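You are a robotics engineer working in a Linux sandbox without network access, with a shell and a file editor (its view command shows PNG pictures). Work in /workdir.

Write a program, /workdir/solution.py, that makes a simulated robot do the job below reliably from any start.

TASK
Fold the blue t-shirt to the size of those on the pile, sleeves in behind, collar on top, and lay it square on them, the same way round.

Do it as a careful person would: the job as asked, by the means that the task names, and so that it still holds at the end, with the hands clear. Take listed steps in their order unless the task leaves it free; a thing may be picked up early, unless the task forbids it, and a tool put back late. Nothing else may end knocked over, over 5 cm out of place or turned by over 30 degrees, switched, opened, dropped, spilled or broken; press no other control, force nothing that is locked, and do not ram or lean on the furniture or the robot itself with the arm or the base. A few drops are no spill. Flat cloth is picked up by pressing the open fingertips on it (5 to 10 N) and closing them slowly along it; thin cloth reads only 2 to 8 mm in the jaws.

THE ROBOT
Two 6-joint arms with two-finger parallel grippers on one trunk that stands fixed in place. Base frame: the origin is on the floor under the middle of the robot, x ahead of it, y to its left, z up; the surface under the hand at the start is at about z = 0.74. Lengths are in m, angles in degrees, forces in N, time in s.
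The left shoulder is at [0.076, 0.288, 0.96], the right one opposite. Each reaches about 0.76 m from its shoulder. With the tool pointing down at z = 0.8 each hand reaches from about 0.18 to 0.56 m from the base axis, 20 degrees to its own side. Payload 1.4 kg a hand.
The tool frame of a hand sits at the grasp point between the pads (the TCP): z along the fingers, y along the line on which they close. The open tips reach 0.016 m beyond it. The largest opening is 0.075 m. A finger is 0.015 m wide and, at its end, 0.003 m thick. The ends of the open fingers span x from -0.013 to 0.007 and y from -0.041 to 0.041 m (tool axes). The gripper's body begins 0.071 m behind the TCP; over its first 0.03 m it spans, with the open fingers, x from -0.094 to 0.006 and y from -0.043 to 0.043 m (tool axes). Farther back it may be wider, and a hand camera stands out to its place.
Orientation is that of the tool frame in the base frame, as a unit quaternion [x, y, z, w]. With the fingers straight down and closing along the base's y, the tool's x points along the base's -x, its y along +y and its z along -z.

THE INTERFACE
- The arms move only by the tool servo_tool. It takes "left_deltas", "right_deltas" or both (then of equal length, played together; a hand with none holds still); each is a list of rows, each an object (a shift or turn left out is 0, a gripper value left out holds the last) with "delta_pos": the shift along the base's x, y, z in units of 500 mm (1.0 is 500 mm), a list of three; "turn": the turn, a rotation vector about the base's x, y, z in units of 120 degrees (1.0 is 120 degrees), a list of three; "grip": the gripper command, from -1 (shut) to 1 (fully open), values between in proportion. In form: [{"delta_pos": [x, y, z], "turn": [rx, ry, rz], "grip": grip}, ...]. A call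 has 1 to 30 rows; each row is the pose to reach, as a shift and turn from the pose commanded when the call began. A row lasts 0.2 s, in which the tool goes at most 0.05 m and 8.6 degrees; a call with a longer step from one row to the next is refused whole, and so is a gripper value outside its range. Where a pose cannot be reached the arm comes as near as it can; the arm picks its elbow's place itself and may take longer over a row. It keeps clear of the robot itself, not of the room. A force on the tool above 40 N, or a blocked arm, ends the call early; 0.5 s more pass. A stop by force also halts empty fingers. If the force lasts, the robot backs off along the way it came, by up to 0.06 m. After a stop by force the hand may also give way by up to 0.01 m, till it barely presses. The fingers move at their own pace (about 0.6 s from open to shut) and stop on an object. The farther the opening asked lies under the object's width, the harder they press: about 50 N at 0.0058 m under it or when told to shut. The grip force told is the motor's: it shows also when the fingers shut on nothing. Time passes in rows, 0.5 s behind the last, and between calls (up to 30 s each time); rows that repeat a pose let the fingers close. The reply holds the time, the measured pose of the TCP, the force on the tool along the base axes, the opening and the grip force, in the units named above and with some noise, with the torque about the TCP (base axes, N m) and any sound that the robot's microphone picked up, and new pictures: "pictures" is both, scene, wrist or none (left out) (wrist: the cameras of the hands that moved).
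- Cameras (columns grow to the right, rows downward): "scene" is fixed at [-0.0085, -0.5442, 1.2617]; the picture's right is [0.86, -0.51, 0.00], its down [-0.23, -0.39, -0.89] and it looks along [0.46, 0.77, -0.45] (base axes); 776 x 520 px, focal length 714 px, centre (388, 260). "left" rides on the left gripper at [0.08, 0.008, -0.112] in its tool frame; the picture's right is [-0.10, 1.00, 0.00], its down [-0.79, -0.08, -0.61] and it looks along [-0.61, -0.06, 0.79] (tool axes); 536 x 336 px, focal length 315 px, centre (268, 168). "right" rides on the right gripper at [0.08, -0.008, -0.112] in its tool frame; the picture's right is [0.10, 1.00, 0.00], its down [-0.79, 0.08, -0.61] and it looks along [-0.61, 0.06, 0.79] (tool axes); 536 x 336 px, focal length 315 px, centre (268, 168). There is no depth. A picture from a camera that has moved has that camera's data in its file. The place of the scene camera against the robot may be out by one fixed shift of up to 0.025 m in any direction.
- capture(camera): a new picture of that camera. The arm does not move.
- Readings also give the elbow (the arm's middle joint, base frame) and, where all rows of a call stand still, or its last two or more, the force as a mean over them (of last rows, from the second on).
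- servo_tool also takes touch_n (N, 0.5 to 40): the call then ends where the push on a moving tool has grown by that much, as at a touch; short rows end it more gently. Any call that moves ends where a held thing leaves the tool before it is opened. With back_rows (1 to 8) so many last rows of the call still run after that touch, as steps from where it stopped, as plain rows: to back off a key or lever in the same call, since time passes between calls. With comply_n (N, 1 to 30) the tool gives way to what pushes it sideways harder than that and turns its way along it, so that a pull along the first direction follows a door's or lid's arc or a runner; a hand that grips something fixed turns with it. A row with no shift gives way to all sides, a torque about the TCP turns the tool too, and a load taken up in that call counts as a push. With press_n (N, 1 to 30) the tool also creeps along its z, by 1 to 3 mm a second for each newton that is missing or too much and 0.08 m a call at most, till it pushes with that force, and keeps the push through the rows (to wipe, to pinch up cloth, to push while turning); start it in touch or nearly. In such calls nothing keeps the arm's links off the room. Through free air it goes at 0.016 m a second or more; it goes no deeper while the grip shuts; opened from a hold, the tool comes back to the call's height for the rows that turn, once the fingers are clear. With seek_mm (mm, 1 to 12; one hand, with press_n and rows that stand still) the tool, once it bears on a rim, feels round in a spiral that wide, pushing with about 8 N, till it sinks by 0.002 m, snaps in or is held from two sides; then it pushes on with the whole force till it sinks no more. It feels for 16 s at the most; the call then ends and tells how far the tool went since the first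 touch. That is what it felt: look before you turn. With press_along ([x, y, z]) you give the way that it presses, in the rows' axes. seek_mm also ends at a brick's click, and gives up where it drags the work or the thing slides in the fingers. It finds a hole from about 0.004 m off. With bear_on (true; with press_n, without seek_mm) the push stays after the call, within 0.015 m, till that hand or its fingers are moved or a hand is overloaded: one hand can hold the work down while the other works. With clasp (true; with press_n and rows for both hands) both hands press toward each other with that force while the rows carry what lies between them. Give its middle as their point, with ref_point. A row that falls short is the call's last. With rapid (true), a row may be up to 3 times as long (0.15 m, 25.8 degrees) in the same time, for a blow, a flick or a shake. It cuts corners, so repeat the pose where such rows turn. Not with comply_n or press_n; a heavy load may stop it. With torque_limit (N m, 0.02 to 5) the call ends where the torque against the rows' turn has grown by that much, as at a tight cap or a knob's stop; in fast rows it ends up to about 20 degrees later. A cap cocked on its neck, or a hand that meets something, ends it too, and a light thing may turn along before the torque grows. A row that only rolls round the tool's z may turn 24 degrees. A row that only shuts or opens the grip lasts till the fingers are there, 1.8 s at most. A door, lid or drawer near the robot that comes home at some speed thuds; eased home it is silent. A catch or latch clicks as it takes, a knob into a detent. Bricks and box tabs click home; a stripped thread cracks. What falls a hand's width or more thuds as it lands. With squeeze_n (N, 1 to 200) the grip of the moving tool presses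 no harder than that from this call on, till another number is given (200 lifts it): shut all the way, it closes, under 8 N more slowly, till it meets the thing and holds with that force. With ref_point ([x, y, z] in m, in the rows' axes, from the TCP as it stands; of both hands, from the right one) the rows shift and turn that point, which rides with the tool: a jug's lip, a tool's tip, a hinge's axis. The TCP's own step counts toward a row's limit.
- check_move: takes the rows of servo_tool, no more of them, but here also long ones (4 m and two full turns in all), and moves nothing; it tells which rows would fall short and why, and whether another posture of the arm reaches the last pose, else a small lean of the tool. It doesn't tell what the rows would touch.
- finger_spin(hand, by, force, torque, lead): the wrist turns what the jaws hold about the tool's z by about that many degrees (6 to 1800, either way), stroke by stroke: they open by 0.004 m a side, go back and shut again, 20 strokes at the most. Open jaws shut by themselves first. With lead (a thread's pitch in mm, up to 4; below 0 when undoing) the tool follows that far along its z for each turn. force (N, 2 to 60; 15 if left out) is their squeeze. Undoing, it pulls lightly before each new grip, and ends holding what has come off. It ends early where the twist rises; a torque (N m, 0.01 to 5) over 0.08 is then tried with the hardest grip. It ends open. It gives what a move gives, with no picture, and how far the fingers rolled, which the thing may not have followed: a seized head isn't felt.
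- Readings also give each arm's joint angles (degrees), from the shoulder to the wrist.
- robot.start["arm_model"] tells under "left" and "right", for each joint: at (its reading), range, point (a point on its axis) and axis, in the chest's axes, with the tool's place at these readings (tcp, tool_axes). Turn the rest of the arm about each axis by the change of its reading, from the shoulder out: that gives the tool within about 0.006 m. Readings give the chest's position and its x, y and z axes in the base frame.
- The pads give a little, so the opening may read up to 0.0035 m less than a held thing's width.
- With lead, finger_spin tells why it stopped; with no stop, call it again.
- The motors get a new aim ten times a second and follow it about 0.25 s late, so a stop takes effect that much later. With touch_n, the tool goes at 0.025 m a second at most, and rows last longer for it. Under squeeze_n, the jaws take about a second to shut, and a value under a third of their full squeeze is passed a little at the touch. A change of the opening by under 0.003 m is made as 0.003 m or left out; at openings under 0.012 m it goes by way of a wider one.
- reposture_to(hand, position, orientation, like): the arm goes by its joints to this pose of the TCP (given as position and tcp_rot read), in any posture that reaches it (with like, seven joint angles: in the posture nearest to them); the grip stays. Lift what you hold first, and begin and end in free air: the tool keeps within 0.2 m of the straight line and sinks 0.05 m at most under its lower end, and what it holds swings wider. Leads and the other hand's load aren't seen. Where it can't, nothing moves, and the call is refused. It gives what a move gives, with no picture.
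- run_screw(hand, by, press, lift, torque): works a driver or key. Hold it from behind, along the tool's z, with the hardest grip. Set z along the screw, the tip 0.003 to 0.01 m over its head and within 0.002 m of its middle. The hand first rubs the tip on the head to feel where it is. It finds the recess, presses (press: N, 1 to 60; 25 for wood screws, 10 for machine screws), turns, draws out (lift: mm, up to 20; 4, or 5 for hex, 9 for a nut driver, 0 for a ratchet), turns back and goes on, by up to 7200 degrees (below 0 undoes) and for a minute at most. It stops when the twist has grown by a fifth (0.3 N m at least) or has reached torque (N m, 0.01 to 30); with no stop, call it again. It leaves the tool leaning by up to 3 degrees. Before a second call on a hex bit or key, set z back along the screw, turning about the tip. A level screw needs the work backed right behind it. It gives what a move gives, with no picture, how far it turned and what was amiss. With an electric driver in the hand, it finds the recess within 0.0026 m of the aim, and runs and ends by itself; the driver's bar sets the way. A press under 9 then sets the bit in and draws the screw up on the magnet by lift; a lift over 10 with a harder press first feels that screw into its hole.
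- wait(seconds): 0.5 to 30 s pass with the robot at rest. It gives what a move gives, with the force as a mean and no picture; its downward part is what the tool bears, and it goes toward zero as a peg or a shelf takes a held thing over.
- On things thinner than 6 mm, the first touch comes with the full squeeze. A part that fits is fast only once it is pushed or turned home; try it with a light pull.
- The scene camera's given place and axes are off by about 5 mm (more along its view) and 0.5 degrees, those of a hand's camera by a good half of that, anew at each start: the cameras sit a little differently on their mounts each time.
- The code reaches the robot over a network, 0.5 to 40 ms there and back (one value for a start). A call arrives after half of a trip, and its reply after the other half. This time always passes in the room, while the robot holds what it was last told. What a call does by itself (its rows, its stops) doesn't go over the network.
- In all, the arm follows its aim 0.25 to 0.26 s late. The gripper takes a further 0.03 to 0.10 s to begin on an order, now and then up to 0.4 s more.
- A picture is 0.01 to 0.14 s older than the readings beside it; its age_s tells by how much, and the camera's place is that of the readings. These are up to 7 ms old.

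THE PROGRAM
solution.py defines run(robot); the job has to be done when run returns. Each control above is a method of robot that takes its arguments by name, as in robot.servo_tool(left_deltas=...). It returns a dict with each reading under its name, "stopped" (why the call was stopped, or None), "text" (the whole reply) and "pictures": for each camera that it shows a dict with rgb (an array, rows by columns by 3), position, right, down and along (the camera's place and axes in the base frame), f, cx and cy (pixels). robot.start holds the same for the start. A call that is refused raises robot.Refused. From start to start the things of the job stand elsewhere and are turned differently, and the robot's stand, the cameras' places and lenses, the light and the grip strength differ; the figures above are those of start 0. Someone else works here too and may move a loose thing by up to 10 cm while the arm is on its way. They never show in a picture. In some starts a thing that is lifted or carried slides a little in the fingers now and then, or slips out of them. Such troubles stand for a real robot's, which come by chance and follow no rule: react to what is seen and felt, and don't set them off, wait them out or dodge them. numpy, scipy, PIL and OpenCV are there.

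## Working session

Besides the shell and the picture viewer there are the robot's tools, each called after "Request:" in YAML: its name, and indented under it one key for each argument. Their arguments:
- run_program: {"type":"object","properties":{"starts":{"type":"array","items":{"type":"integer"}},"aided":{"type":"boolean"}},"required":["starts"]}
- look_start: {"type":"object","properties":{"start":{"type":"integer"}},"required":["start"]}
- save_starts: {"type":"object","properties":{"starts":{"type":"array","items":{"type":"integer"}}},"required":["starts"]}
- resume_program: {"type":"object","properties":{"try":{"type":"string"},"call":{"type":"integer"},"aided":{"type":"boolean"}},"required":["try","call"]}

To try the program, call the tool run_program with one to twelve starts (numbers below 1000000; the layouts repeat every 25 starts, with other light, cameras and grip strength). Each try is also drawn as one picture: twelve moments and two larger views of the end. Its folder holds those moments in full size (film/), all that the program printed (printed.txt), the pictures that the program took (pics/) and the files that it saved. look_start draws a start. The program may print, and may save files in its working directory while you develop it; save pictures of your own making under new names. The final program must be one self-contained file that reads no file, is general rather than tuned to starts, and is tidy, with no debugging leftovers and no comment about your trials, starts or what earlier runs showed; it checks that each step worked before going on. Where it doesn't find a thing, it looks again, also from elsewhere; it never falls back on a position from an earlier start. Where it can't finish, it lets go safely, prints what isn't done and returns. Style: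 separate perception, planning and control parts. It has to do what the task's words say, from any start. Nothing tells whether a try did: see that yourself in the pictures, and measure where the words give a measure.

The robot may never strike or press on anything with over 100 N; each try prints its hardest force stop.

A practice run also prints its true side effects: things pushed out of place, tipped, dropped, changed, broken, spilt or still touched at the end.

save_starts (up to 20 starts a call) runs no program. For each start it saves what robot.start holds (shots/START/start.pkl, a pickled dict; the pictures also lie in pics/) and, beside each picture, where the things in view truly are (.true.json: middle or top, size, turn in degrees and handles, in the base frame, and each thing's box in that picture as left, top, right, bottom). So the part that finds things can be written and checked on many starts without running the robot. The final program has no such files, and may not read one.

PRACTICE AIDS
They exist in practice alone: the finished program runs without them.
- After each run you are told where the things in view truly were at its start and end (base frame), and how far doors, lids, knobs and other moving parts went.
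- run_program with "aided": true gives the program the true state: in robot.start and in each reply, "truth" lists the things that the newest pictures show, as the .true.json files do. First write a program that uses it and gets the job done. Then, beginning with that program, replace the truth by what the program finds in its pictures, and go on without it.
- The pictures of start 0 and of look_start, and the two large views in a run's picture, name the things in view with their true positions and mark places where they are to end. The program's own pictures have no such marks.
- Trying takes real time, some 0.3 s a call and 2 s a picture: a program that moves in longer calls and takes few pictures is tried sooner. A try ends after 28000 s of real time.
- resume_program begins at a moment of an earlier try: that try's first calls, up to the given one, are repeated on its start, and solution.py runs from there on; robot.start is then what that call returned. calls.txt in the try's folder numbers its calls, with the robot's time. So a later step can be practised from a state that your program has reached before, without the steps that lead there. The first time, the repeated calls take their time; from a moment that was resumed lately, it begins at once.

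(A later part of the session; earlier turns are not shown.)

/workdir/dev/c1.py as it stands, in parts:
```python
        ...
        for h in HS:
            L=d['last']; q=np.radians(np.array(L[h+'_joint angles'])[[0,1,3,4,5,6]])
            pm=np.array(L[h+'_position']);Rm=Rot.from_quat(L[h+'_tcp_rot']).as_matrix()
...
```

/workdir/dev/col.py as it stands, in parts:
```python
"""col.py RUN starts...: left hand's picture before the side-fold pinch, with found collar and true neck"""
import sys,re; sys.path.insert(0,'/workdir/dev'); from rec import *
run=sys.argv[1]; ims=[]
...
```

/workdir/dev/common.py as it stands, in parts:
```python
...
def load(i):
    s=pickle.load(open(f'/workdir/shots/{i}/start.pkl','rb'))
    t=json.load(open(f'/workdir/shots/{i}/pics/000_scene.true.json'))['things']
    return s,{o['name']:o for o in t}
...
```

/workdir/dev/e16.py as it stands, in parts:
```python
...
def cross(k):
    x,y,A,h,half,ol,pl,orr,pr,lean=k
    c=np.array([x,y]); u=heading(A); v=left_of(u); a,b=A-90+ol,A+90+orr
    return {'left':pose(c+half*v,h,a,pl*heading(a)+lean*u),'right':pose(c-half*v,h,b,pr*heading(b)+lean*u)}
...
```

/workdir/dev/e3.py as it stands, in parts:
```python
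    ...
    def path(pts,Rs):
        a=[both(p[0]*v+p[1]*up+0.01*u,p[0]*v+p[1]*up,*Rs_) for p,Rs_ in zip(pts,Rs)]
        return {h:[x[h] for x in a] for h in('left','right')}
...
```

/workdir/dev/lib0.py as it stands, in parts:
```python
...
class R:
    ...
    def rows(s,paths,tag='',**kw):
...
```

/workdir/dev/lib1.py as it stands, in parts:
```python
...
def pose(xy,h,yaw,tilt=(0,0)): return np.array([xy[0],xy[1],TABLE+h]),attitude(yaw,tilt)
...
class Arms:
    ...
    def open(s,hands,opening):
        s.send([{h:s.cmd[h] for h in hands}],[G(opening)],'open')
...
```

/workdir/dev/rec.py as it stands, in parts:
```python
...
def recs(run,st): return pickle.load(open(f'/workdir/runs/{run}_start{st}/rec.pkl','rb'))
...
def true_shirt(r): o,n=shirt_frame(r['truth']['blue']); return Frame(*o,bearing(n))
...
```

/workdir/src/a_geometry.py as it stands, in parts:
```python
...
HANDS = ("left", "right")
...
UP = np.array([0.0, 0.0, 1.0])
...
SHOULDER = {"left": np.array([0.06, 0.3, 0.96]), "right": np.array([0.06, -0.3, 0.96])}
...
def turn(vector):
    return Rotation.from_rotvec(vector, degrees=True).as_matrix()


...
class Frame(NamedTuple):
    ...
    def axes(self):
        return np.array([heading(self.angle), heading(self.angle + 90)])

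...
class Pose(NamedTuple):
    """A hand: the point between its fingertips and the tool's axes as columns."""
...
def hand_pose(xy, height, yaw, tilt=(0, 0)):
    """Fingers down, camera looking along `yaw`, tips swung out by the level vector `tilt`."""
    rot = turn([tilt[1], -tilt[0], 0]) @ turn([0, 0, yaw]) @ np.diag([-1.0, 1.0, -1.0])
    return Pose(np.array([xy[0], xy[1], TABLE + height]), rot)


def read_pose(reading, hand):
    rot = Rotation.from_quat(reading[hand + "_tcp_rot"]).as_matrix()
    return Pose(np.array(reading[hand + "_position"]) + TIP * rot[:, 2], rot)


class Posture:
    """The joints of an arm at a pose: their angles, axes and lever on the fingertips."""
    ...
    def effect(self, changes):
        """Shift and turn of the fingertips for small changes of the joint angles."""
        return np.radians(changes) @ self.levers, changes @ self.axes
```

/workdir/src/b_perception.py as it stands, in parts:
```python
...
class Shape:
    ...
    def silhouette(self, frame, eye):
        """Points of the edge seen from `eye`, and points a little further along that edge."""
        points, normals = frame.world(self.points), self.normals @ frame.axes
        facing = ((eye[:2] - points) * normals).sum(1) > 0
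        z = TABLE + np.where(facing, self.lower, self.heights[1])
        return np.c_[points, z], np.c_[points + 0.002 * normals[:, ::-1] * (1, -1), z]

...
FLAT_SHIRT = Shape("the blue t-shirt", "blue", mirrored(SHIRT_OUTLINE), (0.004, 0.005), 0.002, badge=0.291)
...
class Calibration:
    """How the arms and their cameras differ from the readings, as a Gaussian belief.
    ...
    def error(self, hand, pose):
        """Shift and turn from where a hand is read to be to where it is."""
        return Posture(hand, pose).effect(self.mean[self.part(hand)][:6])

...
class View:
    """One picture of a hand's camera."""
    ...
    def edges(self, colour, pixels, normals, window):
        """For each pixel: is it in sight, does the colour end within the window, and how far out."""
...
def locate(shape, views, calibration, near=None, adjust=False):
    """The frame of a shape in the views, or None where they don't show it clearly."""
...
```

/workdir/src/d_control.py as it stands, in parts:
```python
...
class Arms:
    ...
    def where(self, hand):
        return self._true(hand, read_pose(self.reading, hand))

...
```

Request:
run_program:
  starts: [4,13,14,9,3,15]
  aided: true

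```text
start 4: the program ran to its end; ended at 205 s after 174 calls; force stops 0; side effects: none; picture: runs/032_start4/film.png
truly, at the start (base frame, m): blue t-shirt middle [0.426, 0.023, 0.742], its own corners (two of the hem, then the upper outer ends) [[0.194, 0.189, 0.742], [0.195, -0.144, 0.742], [0.541, -0.229, 0.743], [0.54, 0.276, 0.743]], the middle of its top edge [0.629, 0.023, 0.742], 100% lying open; folded pink t-shirt middle [0.327, -0.435, 0.771], turned -89.0 degrees; folded cream t-shirt middle [0.337, -0.431, 0.75], turned -91.0 degrees; leaf rest middle [0.325, 0.42, 0.746], turned -90.0 degrees; yellow beech leaf middle [0.367, 0.42, 0.753], turned -90.0 degrees
truly, at the end (base frame, m): blue t-shirt middle [0.426, 0.023, 0.742], its own corners (two of the hem, then the upper outer ends) [[0.194, 0.189, 0.742], [0.195, -0.144, 0.742], [0.541, -0.229, 0.743], [0.54, 0.276, 0.743]], the middle of its top edge [0.629, 0.023, 0.742], 100% lying open; folded pink t-shirt middle [0.327, -0.435, 0.771], turned -89.0 degrees; folded cream t-shirt middle [0.337, -0.431, 0.75], turned -91.0 degrees

start 13: the program ran to its end; ended at 205 s after 174 calls; force stops 0; side effects: none; picture: runs/032_start13/film.png
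truly, at the start (base frame, m): blue t-shirt middle [0.505, 0.073, 0.742], its own corners (two of the hem, then the upper outer ends) [[0.252, 0.205, 0.742], [0.299, -0.124, 0.742], [0.654, -0.161, 0.743], [0.583, 0.339, 0.743]], the middle of its top edge [0.706, 0.102, 0.742], 100% lying open; folded pink t-shirt middle [0.427, -0.385, 0.771], turned -89.0 degrees; folded cream t-shirt middle [0.437, -0.38, 0.75], turned -91.0 degrees; green salal leaf middle [0.297, 0.47, 0.753], turned -90.0 degrees; red oak leaf middle [0.382, 0.47, 0.753], turned -90.0 degrees; leaf rest middle [0.424, 0.47, 0.746], turned -90.0 degrees; yellow beech leaf middle [0.467, 0.47, 0.753], turned -90.0 degrees
truly, at the end (base frame, m): blue t-shirt middle [0.505, 0.073, 0.742], its own corners (two of the hem, then the upper outer ends) [[0.252, 0.205, 0.742], [0.299, -0.124, 0.742], [0.654, -0.161, 0.743], [0.583, 0.339, 0.743]], the middle of its top edge [0.706, 0.102, 0.742], 100% lying open; folded pink t-shirt middle [0.427, -0.385, 0.771], turned -89.0 degrees; folded cream t-shirt middle [0.437, -0.38, 0.75], turned -91.0 degrees; green salal leaf middle [0.297, 0.47, 0.753], turned -90.0 degrees; red oak leaf middle [0.382, 0.47, 0.753], turned -90.0 degrees; leaf rest middle [0.424, 0.47, 0.746], turned -90.0 degrees; press lid middle [0.552, 0.47, 0.758], turned -90.0 degrees

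start 14: the program ran to its end; ended at 194 s after 174 calls; force stops 0; side effects: none; picture: runs/032_start14/film.png
truly, at the start (base frame, m): blue t-shirt middle [0.524, 0.033, 0.742], its own corners (two of the hem, then the upper outer ends) [[0.298, 0.207, 0.742], [0.287, -0.126, 0.742], [0.63, -0.223, 0.743], [0.647, 0.281, 0.743]], the middle of its top edge [0.727, 0.026, 0.742], 100% lying open; red oak leaf middle [0.382, 0.47, 0.753], turned -90.0 degrees; green salal leaf middle [0.297, 0.47, 0.753], turned -90.0 degrees; folded pink t-shirt middle [0.427, -0.385, 0.771], turned -89.0 degrees; leaf rest middle [0.425, 0.47, 0.746], turned -90.0 degrees; folded cream t-shirt middle [0.437, -0.381, 0.75], turned -91.0 degrees; yellow beech leaf middle [0.467, 0.47, 0.753], turned -90.0 degrees; press lid middle [0.552, 0.47, 0.758], turned -90.0 degrees
truly, at the end (base frame, m): blue t-shirt middle [0.524, 0.033, 0.742], its own corners (two of the hem, then the upper outer ends) [[0.298, 0.207, 0.742], [0.287, -0.126, 0.742], [0.63, -0.223, 0.743], [0.647, 0.281, 0.743]], the middle of its top edge [0.727, 0.026, 0.742], 100% lying open; folded pink t-shirt middle [0.427, -0.385, 0.771], turned -89.0 degrees; folded cream t-shirt middle [0.437, -0.381, 0.75], turned -91.0 degrees; green salal leaf middle [0.297, 0.47, 0.753], turned -90.0 degrees; red oak leaf middle [0.382, 0.47, 0.753], turned -90.0 degrees; leaf rest middle [0.425, 0.47, 0.746], turned -90.0 degrees; yellow beech leaf middle [0.467, 0.47, 0.753], turned -90.0 degrees; press base middle [0.432, 0.68, 0.769], turned -90.0 degrees; press lid middle [0.552, 0.47, 0.758], turned -90.0 degrees; wing nut middle [0.547, 0.635, 0.75], turned -90.0 degrees

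start 9: the program ran to its end; ended at 205 s after 175 calls; force stops 0; side effects: none; picture: runs/032_start9/film.png
truly, at the start (base frame, m): blue t-shirt middle [0.457, 0.112, 0.742], its own corners (two of the hem, then the upper outer ends) [[0.218, 0.268, 0.742], [0.233, -0.065, 0.742], [0.583, -0.135, 0.743], [0.56, 0.37, 0.743]], the middle of its top edge [0.66, 0.121, 0.742], 100% lying open; folded pink t-shirt middle [0.377, -0.335, 0.771], turned -89.0 degrees; folded cream t-shirt middle [0.387, -0.331, 0.75], turned -91.0 degrees; leaf rest middle [0.375, 0.52, 0.746], turned -90.0 degrees; press lid middle [0.502, 0.52, 0.758], turned -90.0 degrees
truly, at the end (base frame, m): blue t-shirt middle [0.457, 0.112, 0.742], its own corners (two of the hem, then the upper outer ends) [[0.218, 0.268, 0.742], [0.233, -0.065, 0.742], [0.583, -0.135, 0.743], [0.56, 0.37, 0.743]], the middle of its top edge [0.66, 0.121, 0.742], 100% lying open; folded pink t-shirt middle [0.377, -0.335, 0.771], turned -89.0 degrees; folded cream t-shirt middle [0.387, -0.331, 0.75], turned -91.0 degrees; leaf rest middle [0.375, 0.52, 0.746], turned -90.0 degrees; yellow beech leaf middle [0.417, 0.52, 0.753], turned -90.0 degrees; press lid middle [0.502, 0.52, 0.758], turned -90.0 degrees

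start 3: the program ran to its end; ended at 205 s after 174 calls; force stops 0; side effects: none; picture: runs/032_start3/film.png
truly, at the start (base frame, m): blue t-shirt middle [0.513, 0.104, 0.742], its own corners (two of the hem, then the upper outer ends) [[0.233, 0.159, 0.742], [0.371, -0.144, 0.742], [0.722, -0.078, 0.743], [0.512, 0.381, 0.743]], the middle of its top edge [0.697, 0.188, 0.742], 100% lying open; folded pink t-shirt middle [0.377, -0.335, 0.771], turned -89.0 degrees; folded cream t-shirt middle [0.387, -0.331, 0.75], turned -91.0 degrees
truly, at the end (base frame, m): blue t-shirt middle [0.513, 0.104, 0.742], its own corners (two of the hem, then the upper outer ends) [[0.233, 0.159, 0.742], [0.371, -0.144, 0.742], [0.722, -0.078, 0.743], [0.512, 0.381, 0.743]], the middle of its top edge [0.697, 0.188, 0.742], 100% lying open; folded pink t-shirt middle [0.377, -0.335, 0.771], turned -89.0 degrees; folded cream t-shirt middle [0.387, -0.331, 0.75], turned -91.0 degrees; red oak leaf middle [0.332, 0.52, 0.753], turned -90.0 degrees; leaf rest middle [0.375, 0.52, 0.746], turned -90.0 degrees; yellow beech leaf middle [0.417, 0.52, 0.753], turned -90.0 degrees; press lid middle [0.502, 0.52, 0.758], turned -90.0 degrees; wing nut middle [0.497, 0.685, 0.75], turned -90.0 degrees

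start 15: the program ran to its end; ended at 199 s after 174 calls; force stops 0; side effects: none; picture: runs/032_start15/film.png
truly, at the start (base frame, m): blue t-shirt middle [0.445, -0.135, 0.742], its own corners (two of the hem, then the upper outer ends) [[0.186, -0.016, 0.742], [0.25, -0.343, 0.742], [0.607, -0.36, 0.743], [0.508, 0.135, 0.743]], the middle of its top edge [0.644, -0.095, 0.742], 100% lying open; folded pink t-shirt middle [0.327, -0.535, 0.771], turned -89.0 degrees; folded cream t-shirt middle [0.337, -0.531, 0.75], turned -91.0 degrees; red oak leaf middle [0.282, 0.32, 0.753], turned -90.0 degrees; leaf rest middle [0.325, 0.32, 0.746], turned -90.0 degrees; yellow beech leaf middle [0.367, 0.32, 0.753], turned -90.0 degrees; green salal leaf middle [0.197, 0.32, 0.753], turned -90.0 degrees; press lid middle [0.452, 0.32, 0.758], turned -90.0 degrees
truly, at the end (base frame, m): blue t-shirt middle [0.445, -0.135, 0.742], its own corners (two of the hem, then the upper outer ends) [[0.186, -0.016, 0.742], [0.25, -0.343, 0.742], [0.607, -0.36, 0.743], [0.508, 0.135, 0.743]], the middle of its top edge [0.644, -0.095, 0.742], 100% lying open; folded pink t-shirt middle [0.327, -0.535, 0.771], turned -89.0 degrees; folded cream t-shirt middle [0.337, -0.531, 0.75], turned -91.0 degrees; green salal leaf middle [0.197, 0.32, 0.753], turned -90.0 degrees; red oak leaf middle [0.282, 0.32, 0.753], turned -90.0 degrees; leaf rest middle [0.325, 0.32, 0.746], turned -90.0 degrees; yellow beech leaf middle [0.367, 0.32, 0.753], turned -90.0 degrees; press lid middle [0.452, 0.32, 0.758], turned -90.0 degrees; leaf press leaflet middle [0.631, 0.53, 0.873], turned -90.0 degrees
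```

```bash
cd /workdir; cat > dev/pose6.py <<'E'
"""per-view 6-DoF error of the hand (shift of tip, rotation; base axes) from the flat shirt's true outline"""
import sys; sys.path.insert(0,'/workdir/dev'); from rec import *
def proj(v,P,z):
    sw=turn(z[3:]); eye=v.pose.tip+z[:3]+sw@(v.eye-v.pose.tip); l=(P-eye)@(v.axes@sw.T).T
    return v.centre+v.focal*l[:,:2]/np.maximum(l[:,2:],1e-3)
def solve(v,T,z0,windows=(30,20,12,8,5,4,4)):
    P,Q=FLAT_SHIRT.silhouette(T,v.eye); z=z0.copy(); I0=np.diag(np.r_[[.03]*3,[4.]*3]**-2)
    for w in windows:
        p=proj(v,P,z); a=proj(v,Q,z)-p; n=a[:,::-1]*(1,-1)/(np.linalg.norm(a,axis=1,keepdims=True)+1e-9)
        ins,f,off=v.edges('blue',p,n,w); J=np.array([((proj(v,P,z+d)-p)*n).sum(1)/1e-6 for d in 1e-6*np.eye(6)]).T[f]; off=off[f]; s=np.zeros(6)
        for _ in range(6):
            W=1/(1+((off-J@s)/(w/2.5))**2)/2**2; H=J.T@(J*W[:,None]); s=np.linalg.solve(H+I0,J.T@(off*W)+I0@(z0-z))
        z=z+s
    return z,H,(np.abs(off-J@s)<2).sum(),ins.sum()
out={}
for st in sys.argv[2:]:
    R=recs(sys.argv[1],st); T=true_shirt(R[0]); c=Calibration(); rows=[]
    for rep in range(2):
        for r in R:
            v=View(r['reading'],r['hand'])
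            if rep==0 and R.index(r)%3==0: locate(FLAT_SHIRT,[v],c,T,adjust=True)
            if rep==1:
                z,H,good,n=solve(v,T,np.concatenate(c.error(v.hand,v.pose)))
                rows.append(dict(hand=v.hand,z=z,H=H,good=good,n=n,tip=v.pose.tip,rot=v.pose.rot,eye=v.eye,q=np.array(r['reading'][v.hand+'_joint angles']),torque=r['reading'][v.hand+'_wrist_torque']))
    out[st]=rows; print(st,np.median([r['good']/r['n'] for r in rows]),sum(r['good']/r['n']<.8 for r in rows))
pickle.dump(out,open('/workdir/v/pose6.pkl','wb'))
E
sed -i 's/if rep==0 and R.index(r)%3==0/if rep==0 and [id(x) for x in R].index(id(r))%3==0/' dev/pose6.py
time python dev/pose6.py 032 4 13 14 9 3 15; python - <<'E'
import sys; sys.path.insert(0,'/workdir/dev'); from rec import *
D=pickle.load(open('v/pose6.pkl','rb'))
for st in ('14',):
    for r in sorted([r for r in D[st] if r['hand']=='left'],key=lambda r:r['q'][3]):
        sd=np.sqrt(np.diag(np.linalg.inv(r['H']+1e-3*np.eye(6))))
        print(r['q'][[0,1,3,4,5,6]].round(),(r['tip']*1000-(0,0,740)).round(),'sh',r['z'][:3]*1000,'rot',r['z'][3:],'sd',sd[:3].max().round(4)*1000,r['good'],r['n'])
E
```

```text
4 0.9309321195329507 1
13 0.9590419161676647 0
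14 0.9408784856761736 0
9 0.9093370681605976 4
3 0.962155388471178 1
15 0.9398043301023644 5
[ 19.  55.  43.  66.  76. -92.] [591. 116. 148.] sh [-2.1 13.5 -9.7] rot [3.5 3.5 0.5] sd 1.4 86 97
[  8.  40.  44.  74.  87. -19.] [544. 233. 259.] sh [-5.9  7.2 -4. ] rot [2.8 4.8 0.9] sd 3.5 101 103
[ 41.  47.  44.  70. 107.  63.] [463. -34. 200.] sh [-0.4 11.  -4.4] rot [5.2 2.  0.8] sd 1.7 115 121
[ 39.  47.  45.  73. 100. -31.] [475.  36. 203.] sh [ 1.4 18.9  0.9] rot [4.9 2.2 0.5] sd 1.9 98 104
[25. 44. 46. 72. 77. 42.] [476.  25. 231.] sh [-4.4  7.  -3.4] rot [4.7 3.4 0.8] sd 1.9 109 125
[24. 58. 46. 59. 86. 53.] [538.  39. 105.] sh [-5.6  6.9 -4.8] rot [4.7 3.5 1. ] sd 0.9 75 84
[  8.  42.  47.  78.  92. -87.] [556. 284. 233.] sh [-6.   9.1 -5.8] rot [2.1 3.8 0.9] sd 3.8 89 102
[ 39.  48.  47.  65. 110.  50.] [487.  -7. 185.] sh [-3.4 10.5 -2.7] rot [4.9 2.3 0.5] sd 1.7 105 113
[ 22.  40.  49.  72.  86. -16.] [504. 121. 229.] sh [-3.6 12.7 -3.6] rot [3.6 3.6 0.3] sd 2.6 103 106
[44. 34. 50. 79. 98. 41.] [381. -14. 266.] sh [-2.9 13.3 -1.9] rot [5.3 1.4 0.4] sd 2.4 133 138
[ 7. 31. 50. 76. 67. 83.] [515. 131. 333.] sh [ 2.7  0.1 -9. ] rot [3.  4.8 1. ] sd 5.0 86 92
[ 46.  25.  51.  78. 103.  49.] [375.  -9. 333.] sh [ 1.5 11.6 -0.5] rot [5.2 2.  1.1] sd 3.8 130 134
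[ 33.  47.  52.  71.  88. -24.] [461.  52. 161.] sh [-2.1 14.5 -2.2] rot [4.8 2.1 0.5] sd 1.5 101 110
[22. 29. 52. 78. 90. 26.] [457. 124. 291.] sh [-2.7  9.7  1.7] rot [4.  4.1 0.9] sd 2.4 133 138
[28. 48. 54. 57. 94. 59.] [525.  24. 162.] sh [-3.3  6.9 -5.8] rot [4.7 3.1 0.9] sd 1.2 90 99
[ 13.  29.  56.  74.  97. -64.] [520. 256. 293.] sh [-2.8  7.7 -5.1] rot [2.9 3.9 0.8] sd 3.8 138 154
[10. 48. 56. 65. 70. -6.] [515. 161. 143.] sh [-6.8  8.4  0.3] rot [3.7 4.5 0.8] sd 1.3 109 121
[13. 37. 60. 65. 78. 23.] [505. 146. 212.] sh [-4.1  7.1 -1.3] rot [3.5 4.8 1.1] sd 2.0 103 114
[ 16.  30.  61.  73. 107. -80.] [523. 267. 279.] sh [-10.6  10.7   0.3] rot [3.3 2.  1.5] sd 6.7 77 85
[ 13.  39.  63.  65.  87. -91.] [553. 222. 183.] sh [-2.4 12.  -7.5] rot [2.8 3.8 0.8] sd 2.3 91 99
[ 45.  44.  64.  45. 108.  45.] [465. -68. 147.] sh [-1.3 15.1 -7.5] rot [5.  1.7 0.6] sd 1.4 95 104
[ 38.  41.  66.  60.  90. -20.] [431.  30. 141.] sh [ 1.5 17.8 -2.7] rot [4.8 1.9 0.7] sd 1.5 85 95
[ 26.  37.  67.  57.  90. -72.] [530. 120. 181.] sh [-0.8 14.4 -6.6] rot [3.9 2.9 1. ] sd 2.1 90 98
[ 19.  40.  67.  59.  73. -89.] [533. 123. 159.] sh [ 0.3 12.9 -9.3] rot [3.6 3.6 0.3] sd 1.4 88 100
[ 22.  17.  71.  77.  85. -15.] [397. 155. 280.] sh [-2.9 11.7 -0.4] rot [4.2 3.3 1.1] sd 2.4 136 146
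[24. 16. 72. 75. 74. 32.] [367.  84. 301.] sh [-6.3  8.7 -2.5] rot [4.4 2.9 0.7] sd 3.4 126 130
[  3.  11.  76.  67.  77. -78.] [476. 278. 308.] sh [ -2.1   8.8 -11.2] rot [2.1 4.5 1.1] sd 3.0 177 177
[31.  4. 79. 67. 82. 56.] [349.  50. 349.] sh [-2.3  4.9 -3.9] rot [4.9 3.1 1.8] sd 4.0 140 141
[28. 12. 79. 65. 97. 33.] [406. 114. 284.] sh [-4.  11.1 -0.8] rot [4.3 3.3 1. ] sd 2.5 139 144
[ 6. 24. 80. 64. 69. -3.] [437. 193. 209.] sh [-8.2  6.  -0.4] rot [3.  4.3 0.8] sd 2.7 128 133
[  9.   5.  86.  73.  87. -66.] [404. 280. 288.] sh [-0.8 11.  -3.3] rot [2.6 4.4 0.8] sd 3.0 163 173
[  9.  16.  86.  52.  83. -66.] [499. 250. 237.] sh [ -2.    8.9 -10. ] rot [2.6 4.3 1.1] sd 2.3 159 162
[ 13. -11.  96.  68.  84. -34.] [350. 239. 318.] sh [-3.7  9.7 -6.4] rot [3.1 4.  1. ] sd 2.6 158 165
[ 14.  14.  98.  41.  96. -64.] [491. 249. 208.] sh [-4.6 10.3 -6.1] rot [3.1 3.6 1.4] sd 2.7 106 123
[ 30.   7.  99.  62. 100.  -8.] [349. 177. 216.] sh [-0.5 14.9  1.8] rot [4.3 2.6 0.7] sd 2.3 130 137
[ 29. -12. 102.  73. 106. -53.] [320. 251. 298.] sh [ 1.6 12.9  4.5] rot [4.6 2.9 0.8] sd 6.4 85 93
[ 25.   6. 105.  50.  88. -27.] [375. 169. 195.] sh [-1.7 13.8 -3.5] rot [4.1 3.1 0.7] sd 1.3 157 168
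[ 27. -14. 106.  67. 102. -53.] [333. 242. 290.] sh [ 1.5 15.6 -0.7] rot [3.9 3.1 0.8] sd 2.9 140 151
[ -2.  14. 108.  30.  70. -91.] [509. 290. 167.] sh [ -1.4   3.8 -14.2] rot [1.8 5.  1.1] sd 1.8 146 156
[  3. -14. 111.  54.  80. -54.] [368. 287. 263.] sh [-4.   7.3 -8.4] rot [2.1 4.5 1.1] sd 1.7 187 196
[ 26.   8. 119.  18.  82.  16.] [400.  91. 149.] sh [-5.8 11.  -9.7] rot [4.2 3.1 1.4] sd 1.2 131 141
[ 14. -10. 128.  36.  74. -38.] [346. 200. 172.] sh [-3.6 10.8 -8.5] rot [3.4 4.  1.1] sd 1.6 151 159
real	0m21.305s
user	0m21.303s
sys	0m0.155s
```

```bash
cd /workdir; cat > dev/models.py <<'E'
import sys; sys.path.insert(0,'/workdir/dev'); from rec import *
np.set_printoptions(suppress=True,precision=1,linewidth=220)
D=pickle.load(open('/workdir/v/pose6.pkl','rb'))
def skew(a): return np.array([[0,-a[2],a[1]],[a[2],0,-a[0]],[-a[1],a[0],0]])
def blocks(r):
    pose=Pose(r['tip'],r['rot']); P=Posture(r['hand'],pose); R=r['rot']; k=np.pi/180; Z=np.zeros((3,3))
    J=np.vstack([P.levers.T*k,P.axes.T])
    com=pose.tip-0.11*R[:,2]-0.02*R[:,0]; t=-(P.levers+np.cross(P.axes,com-pose.tip))[:,2]*9.8; t[1]*=2; t[2]*=1.5
    q=np.radians(r['q'][[0,1,3,4,5,6]]); out=np.cross(P.side,UP)
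    base=SHOULDER[r['hand']]
    lift=q[1]; up=np.sin(lift)*out+np.cos(lift)*UP; fo=lift+q[2]-np.radians(13.77); fore=np.sin(fo)*out+np.cos(fo)*UP
    return dict(joint=(J,[4]*6), mrot=(np.vstack([-skew(r['tip']-r['eye'])@R*k,R]),[.5]*3), mshift=(np.vstack([R,Z]),[.003]*3),
        tool=(np.vstack([R,Z]),[.02]*3), base=(np.vstack([np.eye(3),Z]),[.02]*3), baserot=(np.vstack([-skew(r['tip']-base)*k,np.eye(3)])[:,:2],[2]*2),
        sag=(J*t,[1]*6), back=(J*np.tanh(t/.05),[.5]*6), gain=(J*(q-q.mean()*0),[2]*6), ecc=(np.hstack([J*np.sin(q),J*np.cos(q)]),[1]*12),
        length=(np.vstack([np.c_[up,fore],np.zeros((3,2))]),[.005]*2), pitch=(np.r_[0,0,0,P.side][:,None],[5]),
        wristrot=(np.vstack([np.zeros((3,6)),P.axes.T]),[4]*6))
def run(names,show=False):
    tot=[];n=0; res=[]
    for st,rows in D.items():
        for hand in HANDS[:1]:
            rr=[r for r in rows if r['hand']==hand and r['good']/r['n']>.8]
            A=[np.hstack([blocks(r)[b][0] for b in names]) for r in rr]; sd=np.concatenate([blocks(rr[0])[b][1] for b in names])
            W=[np.linalg.inv(np.linalg.inv(r['H']+1e-3*np.eye(6))+np.diag(np.r_[[.001]*3,[.15]*3]**2)) for r in rr]
            H=sum(a.T@w@a for a,w in zip(A,W))+np.diag(sd**-2.); x=np.linalg.solve(H,sum(a.T@w@r['z'] for a,w,r in zip(A,W,rr)))
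            e=np.array([r['z']-a@x for a,r in zip(A,rr)]); tot.append(np.mean([v@w@v for v,w in zip(e,W)])/6); res.append(e)
            if show: print('  ',st,np.where(sd<.1,x*1000,x))
    e=np.vstack(res); print(names,np.round(tot,2).tolist(),'rms',e[:,:3].std(0)*1000,e[:,3:].std(0).round(2).tolist())
if __name__=='__main__':
    A=['joint','mrot','mshift']
    run(A,True)
    for extra in ('tool','base','baserot','sag','back','gain','ecc','length','wristrot'): run(A+[extra])
    run(A+['tool','base'],True); run(A+['sag','back'],True); run(['wristrot','mrot','mshift','base'],True)
E
python dev/models.py
```

```text
   4 [ 1.  -0.   0.4  0.3 -1.1 -7.2 -0.2 -0.7 -0.1  0.2 -0.1 -0.5]
   13 [ 1.2  1.2 -1.6  3.4 -1.2 -0.8 -0.6  0.3  0.2 -2.4 -2.3 -0.7]
   14 [-0.   1.6 -2.6  5.   2.6  0.  -0.   0.3 -0.1 -1.2  0.7  2.3]
   9 [ 0.6  1.5 -2.1  3.8 -0.   2.1 -0.1  0.2  0.1 -4.9 -1.3  3. ]
   3 [  0.3  -1.5   3.2  -6.2  -2.5  -0.1  -0.2  -1.    0.2   8.4  -4.1 -10. ]
   15 [ 0.6  0.5 -0.3  1.9  1.1 -2.2 -0.1  0.4 -0.1 -2.6  0.1  4.2]
['joint', 'mrot', 'mshift'] [1.28, 2.66, 3.18, 4.2, 8.05, 1.45] rms [4.2 3.4 3.9] [0.51, 0.6, 0.35]
['joint', 'mrot', 'mshift', 'tool'] [1.28, 2.66, 3.18, 4.2, 8.05, 1.45] rms [4.2 3.5 3.9] [0.51, 0.6, 0.35]
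['joint', 'mrot', 'mshift', 'base'] [0.91, 1.1, 1.05, 1.28, 0.97, 0.96] rms [2.5 1.9 2.8] [0.34, 0.47, 0.33]
['joint', 'mrot', 'mshift', 'baserot'] [1.18, 2.16, 2.55, 3.53, 7.64, 1.35] rms [3.9 3.5 4. ] [0.52, 0.6, 0.36]
['joint', 'mrot', 'mshift', 'sag'] [1.14, 2.11, 2.09, 2.57, 4.16, 1.31] rms [3.4 3.1 3.2] [0.41, 0.59, 0.34]
['joint', 'mrot', 'mshift', 'back'] [1.28, 2.49, 3.04, 3.9, 8.0, 1.33] rms [4.3 3.4 3.8] [0.5, 0.6, 0.37]
['joint', 'mrot', 'mshift', 'gain'] [1.13, 1.84, 1.72, 2.43, 3.01, 1.15] rms [3.1 2.7 3.4] [0.4, 0.63, 0.41]
['joint', 'mrot', 'mshift', 'ecc'] [1.05, 1.77, 1.66, 2.23, 2.97, 1.12] rms [3.1 2.7 3.4] [0.4, 0.63, 0.42]
['joint', 'mrot', 'mshift', 'length'] [1.2, 2.11, 1.71, 2.96, 3.41, 1.3] rms [2.8 3.  3.7] [0.37, 0.49, 0.34]
['joint', 'mrot', 'mshift', 'wristrot'] [1.18, 2.18, 2.0, 3.32, 3.44, 1.36] rms [2.7 3.1 3.8] [0.37, 0.48, 0.33]
   4 [ 0.2  0.   0.   0.5 -1.2 -7.9 -0.2 -0.5 -0.1 -0.  -0.  -0.  -1.4 -1.4 -1.8  2.7  7.5 -2.9]
   13 [ 0.3  0.4 -0.3  3.4 -1.1 -1.4 -0.7  0.1 -0.   0.  -0.1 -0.1  0.2 -5.  -4.5 12.7  4.6 -2.1]
   14 [-0.5  0.5 -0.2  4.4  2.6 -0.5 -0.2 -0.1 -0.   0.1 -0.  -0.1  3.6 -1.2 -3.7 15.8 -1.4 -0.3]
   9 [ 0.2  0.1 -0.2  4.  -0.3  1.7 -0.5 -0.2  0.  -0.  -0.1 -0.  -0.4 -4.1 -1.  16.3  0.3 -4.1]
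   3 [  1.    0.2  -0.6  -5.5  -2.6   0.7  -0.2  -0.1   0.   -0.   -0.1   0.   -0.7  -3.4   1.6 -26.2   3.4   3.4]
   15 [ 0.1 -0.2 -0.3  2.7  1.1 -2.7 -0.2  0.3 -0.  -0.  -0.  -0.  -1.3 -0.3 -0.8  8.5 -1.  -8.7]
['joint', 'mrot', 'mshift', 'tool', 'base'] [0.91, 1.1, 1.05, 1.28, 0.97, 0.96] rms [2.5 1.9 2.8] [0.34, 0.47, 0.33]
   4 [ 1.  -1.4  0.6  0.3 -1.2 -7.1 -0.1 -0.4 -0.1 -0.7  0.5  1.3  0.   0.1  0.1  0.2  0.7 -0.3  0.  -0.   0.  -0.  -0.1  0.1]
   13 [ 1.2  3.  -5.2  3.9 -1.2 -0.8 -0.6 -0.   0.2 -0.6 -2.5 -1.6  0.  -0.1  0.7 -0.5 -0.5 -0.3  0.   0.  -0.1  0.  -0.   0.3]
   14 [-0.   4.8 -8.3  6.3  2.5  0.  -0.2 -0.1 -0.1  0.9  0.2 -0.8  0.  -0.2  1.1 -1.1 -0.9 -0.4  0.   0.1 -0.1 -0.4 -0.   0.3]
   9 [ 0.8  4.6 -8.7  4.9 -0.3  2.2 -0.4 -0.2  0.2 -2.6 -2.4  3.1  0.  -0.2  1.3 -1.6 -1.3 -0.4  0.   0.1 -0.1  0.1  0.2  0.1]
   3 [ 0.3 -8.2  9.1 -7.6 -2.5 -0.2 -0.3  0.1  0.2  2.3 -4.6 -5.2  0.   0.5 -0.7  0.9  1.1  0.9  0.  -0.1  0.1  0.1  0.  -0.1]
   15 [ 0.6  0.7 -1.1  1.9  1.  -2.2 -0.2  0.4 -0.  -2.   0.   5.6  0.  -0.   0.1  0.2  0.1 -0.   0.   0.  -0.   0.2  0.1  0.1]
['joint', 'mrot', 'mshift', 'sag', 'back'] [1.14, 2.09, 2.06, 2.5, 4.14, 1.28] rms [3.4 3.1 3.2] [0.41, 0.59, 0.35]
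   4 [ 0.6  0.2  0.2  0.2 -1.2 -7.7 -0.1 -0.5  0.1 -1.9 -6.7 -1.3 -0.9  6.6 -3.1]
   13 [ 0.9  1.2  1.2  1.2 -1.3 -1.  -0.7  0.1  0.2 -0.8 -6.4 -1.4 -0.7  8.7 -3.3]
   14 [-0.5  1.6  1.6  1.6  2.7 -0.5 -0.2 -0.2  0.   3.3 -0.2  2.2 -2.2  9.1 -2.4]
   9 [ 0.3  1.3  1.3  1.3 -0.2  1.9 -0.3 -0.1  0.1 -1.3 -2.1  1.9  0.1  5.8 -2.7]
   3 [ 1.2 -2.1 -2.1 -2.1 -2.6  0.8 -0.2  0.1  0.1 -1.5 -3.7 -7.1 -2.1 -5.8  1.1]
   15 [ 0.4  0.8  0.8  0.8  1.1 -2.4 -0.1  0.3  0.  -1.6 -2.2  2.4  1.8  9.  -5.5]
['wristrot', 'mrot', 'mshift', 'base'] [1.22, 3.14, 2.98, 4.59, 4.86, 1.84] rms [3.1 3.8 4.6] [0.37, 0.53, 0.33]
```

```bash
cd /workdir; cat > dev/models2.py <<'E'
exec(open('/workdir/dev/models.py').read().split("if __name__")[0])
names=['joint','mrot','mshift','base']; X=[]
for st,rows in D.items():
    S,_=load(int(st))
    for hand in HANDS:
        rr=[r for r in rows if r['hand']==hand and r['good']/r['n']>.8]
        A=[np.hstack([blocks(r)[b][0] for b in names]) for r in rr]; sd=np.concatenate([blocks(rr[0])[b][1] for b in names]); sd[:3]=1.0
        W=[np.linalg.inv(np.linalg.inv(r['H']+1e-3*np.eye(6))+np.diag(np.r_[[.001]*3,[.15]*3]**2)) for r in rr]
        H=sum(a.T@w@a for a,w in zip(A,W))+np.diag(sd**-2.); x=np.linalg.solve(H,sum(a.T@w@r['z'] for a,w,r in zip(A,W,rr)))
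        e=np.array([r['z']-a@x for a,r in zip(A,rr)]); chi=np.mean([v@w@v for v,w in zip(e,W)])/6
        p0=read_pose(S,hand); s0=Posture(hand,p0).effect(x[:6])[0]+x[12:]
        sg=1 if hand=='left' else -1
        alt=[Posture(hand,hand_pose((xx,sg*yy),0.06,0)).effect(x[:6])[0]+x[12:] for xx,yy in ((.4,.3),(.4,.15),(.4,0))]
        print(st,hand[0],'%.2f'%chi,x[:6],x[6:9],x[9:12]*1000,'base',x[12:]*1000,'| start',s0*1000,*[a*1000 for a in alt]); X.append((hand,x,np.linalg.inv(H)))
print(np.sqrt(np.diag(X[0][2]))*np.r_[[1]*9,[1000]*6], np.sqrt(np.diag(X[1][2]))*np.r_[[1]*9,[1000]*6])
best=[]
for xx in np.arange(.2,.6,.03):
  for yy in np.arange(-.1,.5,.03):
    for h in (0.05,.2):
      for pitch in (0,20,40,60):
        e=np.array([Posture(hand,hand_pose((xx,(1 if hand=='left' else -1)*yy),h,0,(pitch,0))).effect(x[:6])[0]+x[12:] for hand,x,_ in X]); best.append((np.sqrt((e**2).mean())*1000,xx,yy,h,pitch,e.std(0)*1000))
for b in sorted(best,key=lambda b:b[0])[:6]: print(np.round(b[:5],2).tolist(),b[5])
E
python dev/models2.py
```

```text
4 l 0.91 [ 0.2  0.   0.   0.5 -1.1 -7.9] [-0.2 -0.5 -0.1] [-1.4 -1.2 -1.6] base [ 2.7  7.5 -2.8] | start [-0.9  1.1 -2.1] [ 0.1 -1.1 -2.7] [-0.6  0.1 -2.4] [-0.6  1.2 -2.3]
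4 r 0.54 [ 0.7  0.2 -0.5 -0.6 -2.2 -0.2] [ 0.4 -0.4 -0.1] [ 2.6  0.8 -1.1] base [-5.3  2.   1.3] | start [0.5 0.2 0.9] [-0.2 -1.3  1. ] [0.2 1.  0.3] [-0.9  3.  -0.1]
13 l 1.10 [ 0.3  0.4 -0.3  3.4 -1.1 -1.6] [-0.7  0.1  0.2] [ 0.1 -4.4 -4.3] base [12.6  4.7 -1.7] | start [-0.5  7.9  0.4] [-1.6  1.7 -0.3] [-1.2  7.2 -0.3] [ 0.6 11.5 -0.9]
13 r 0.76 [ 0.8  0.6 -0.6 -2.4 -2.9 -3.8] [ 0.2  0.  -0.1] [ 0.9  0.5 -4.8] base [-13.3   4.2   7.2] | start [0.1 4.3 3.3] [-0.5 -3.   3.5] [-0.3  2.3  2.6] [-2.5  6.4  1.6]
14 l 1.05 [-0.5  0.4 -0.1  4.4  2.6 -0.6] [-0.2 -0.1  0.1] [ 3.6 -1.1 -3.4] base [15.6 -1.4  0.1] | start [-1.4  8.8  1. ] [-4.3  3.3  1.4] [-1.3 10.   0.2] [ 2.1 14.  -1.3]
14 r 1.08 [ 0.4  0.2 -0.6  2.9 -1.2 -0.9] [ 0.3 -0.3 -0.2] [0.7 2.2 1.4] base [10.3  1.4  0.3] | start [ 2.1 -6.3  2.7] [ 0.4 -0.9  3.1] [ 1.3 -4.3  2.6] [ 2.3 -6.7  2. ]
9 l 1.28 [ 0.2  0.1 -0.2  4.  -0.3  1.5] [-0.4 -0.2  0.2] [-0.5 -3.7 -1. ] base [16.3  0.3 -4.1] | start [-0.   6.6 -1.3] [-0.8  1.5 -1.3] [ 0.4  7.8 -1.5] [ 2.9 12.3 -1.9]
9 r 1.04 [-0.   0.  -0.3 -1.1  0.2 -3.3] [ 0.2  0.3 -0.1] [ 0.8 -0.1 -3.4] base [-6.5  1.  -0.3] | start [-1.7  2.6  0.3] [ 0.5 -0.8 -0.1] [-0.3  1.6  0.1] [-1.7  3.   0.4]
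3 l 0.97 [ 0.9  0.2 -0.5 -5.5 -2.6  0.5] [-0.2 -0.1  0.2] [-0.7 -3.   1.4] base [-26.1   3.5   3.4] | start [ -3.3 -11.3   1.1] [ 1.3  1.2 -0.3] [-1.2 -8.2  0.7] [ -5.2 -13.6   1.8]
3 r 0.64 [-0.4  0.5  0.   2.2  0.6  3.6] [ 0.4 -0.2 -0. ] [-1.1  1.7 -3.2] base [10.6 -4.1  1.8] | start [ 2.3 -7.   1.1] [-0.7 -1.7  1. ] [ 0.4 -5.9  0.8] [ 2.5 -9.   0. ]
15 l 0.96 [ 0.1 -0.2 -0.3  2.7  1.1 -2.7] [-0.2  0.3 -0. ] [-1.3 -0.3 -0.7] base [ 8.5 -1.  -8.6] | start [ 4.2  7.6 -5.5] [-0.9  1.  -4.5] [ 1.1  4.3 -4.8] [ 3.4  6.4 -4.8]
15 r 1.40 [ 0.2  0.8  0.1  0.4 -1.3 -5.9] [ 0.2 -0.4 -0. ] [ 6.5 -1.3 -5.1] base [4.3 7.3 7. ] | start [1.5 0.  3.2] [-0.7  0.   2.4] [ 0.6 -1.5  1.6] [ 1.9 -2.1  0.1]
[0.1 0.1 0.3 0.2 0.1 0.5 0.1 0.1 0.5 0.5 1.1 1.  0.7 0.8 1.4] [0.2 0.2 0.6 0.6 0.1 0.5 0.1 0.1 0.5 0.8 1.2 1.5 1.2 1.5 3.2]
[1.75, 0.5, 0.29, 0.05, 0.0] [1.3 1.7 1.9]
[1.75, 0.47, 0.29, 0.2, 0.0] [1.3 1.7 2. ]
[1.75, 0.47, 0.29, 0.05, 0.0] [1.3 1.7 2. ]
[1.76, 0.5, 0.32, 0.05, 0.0] [1.3 1.6 1.9]
[1.76, 0.47, 0.32, 0.2, 0.0] [1.4 1.6 2. ]
[1.76, 0.47, 0.32, 0.05, 0.0] [1.4 1.6 2. ]
```

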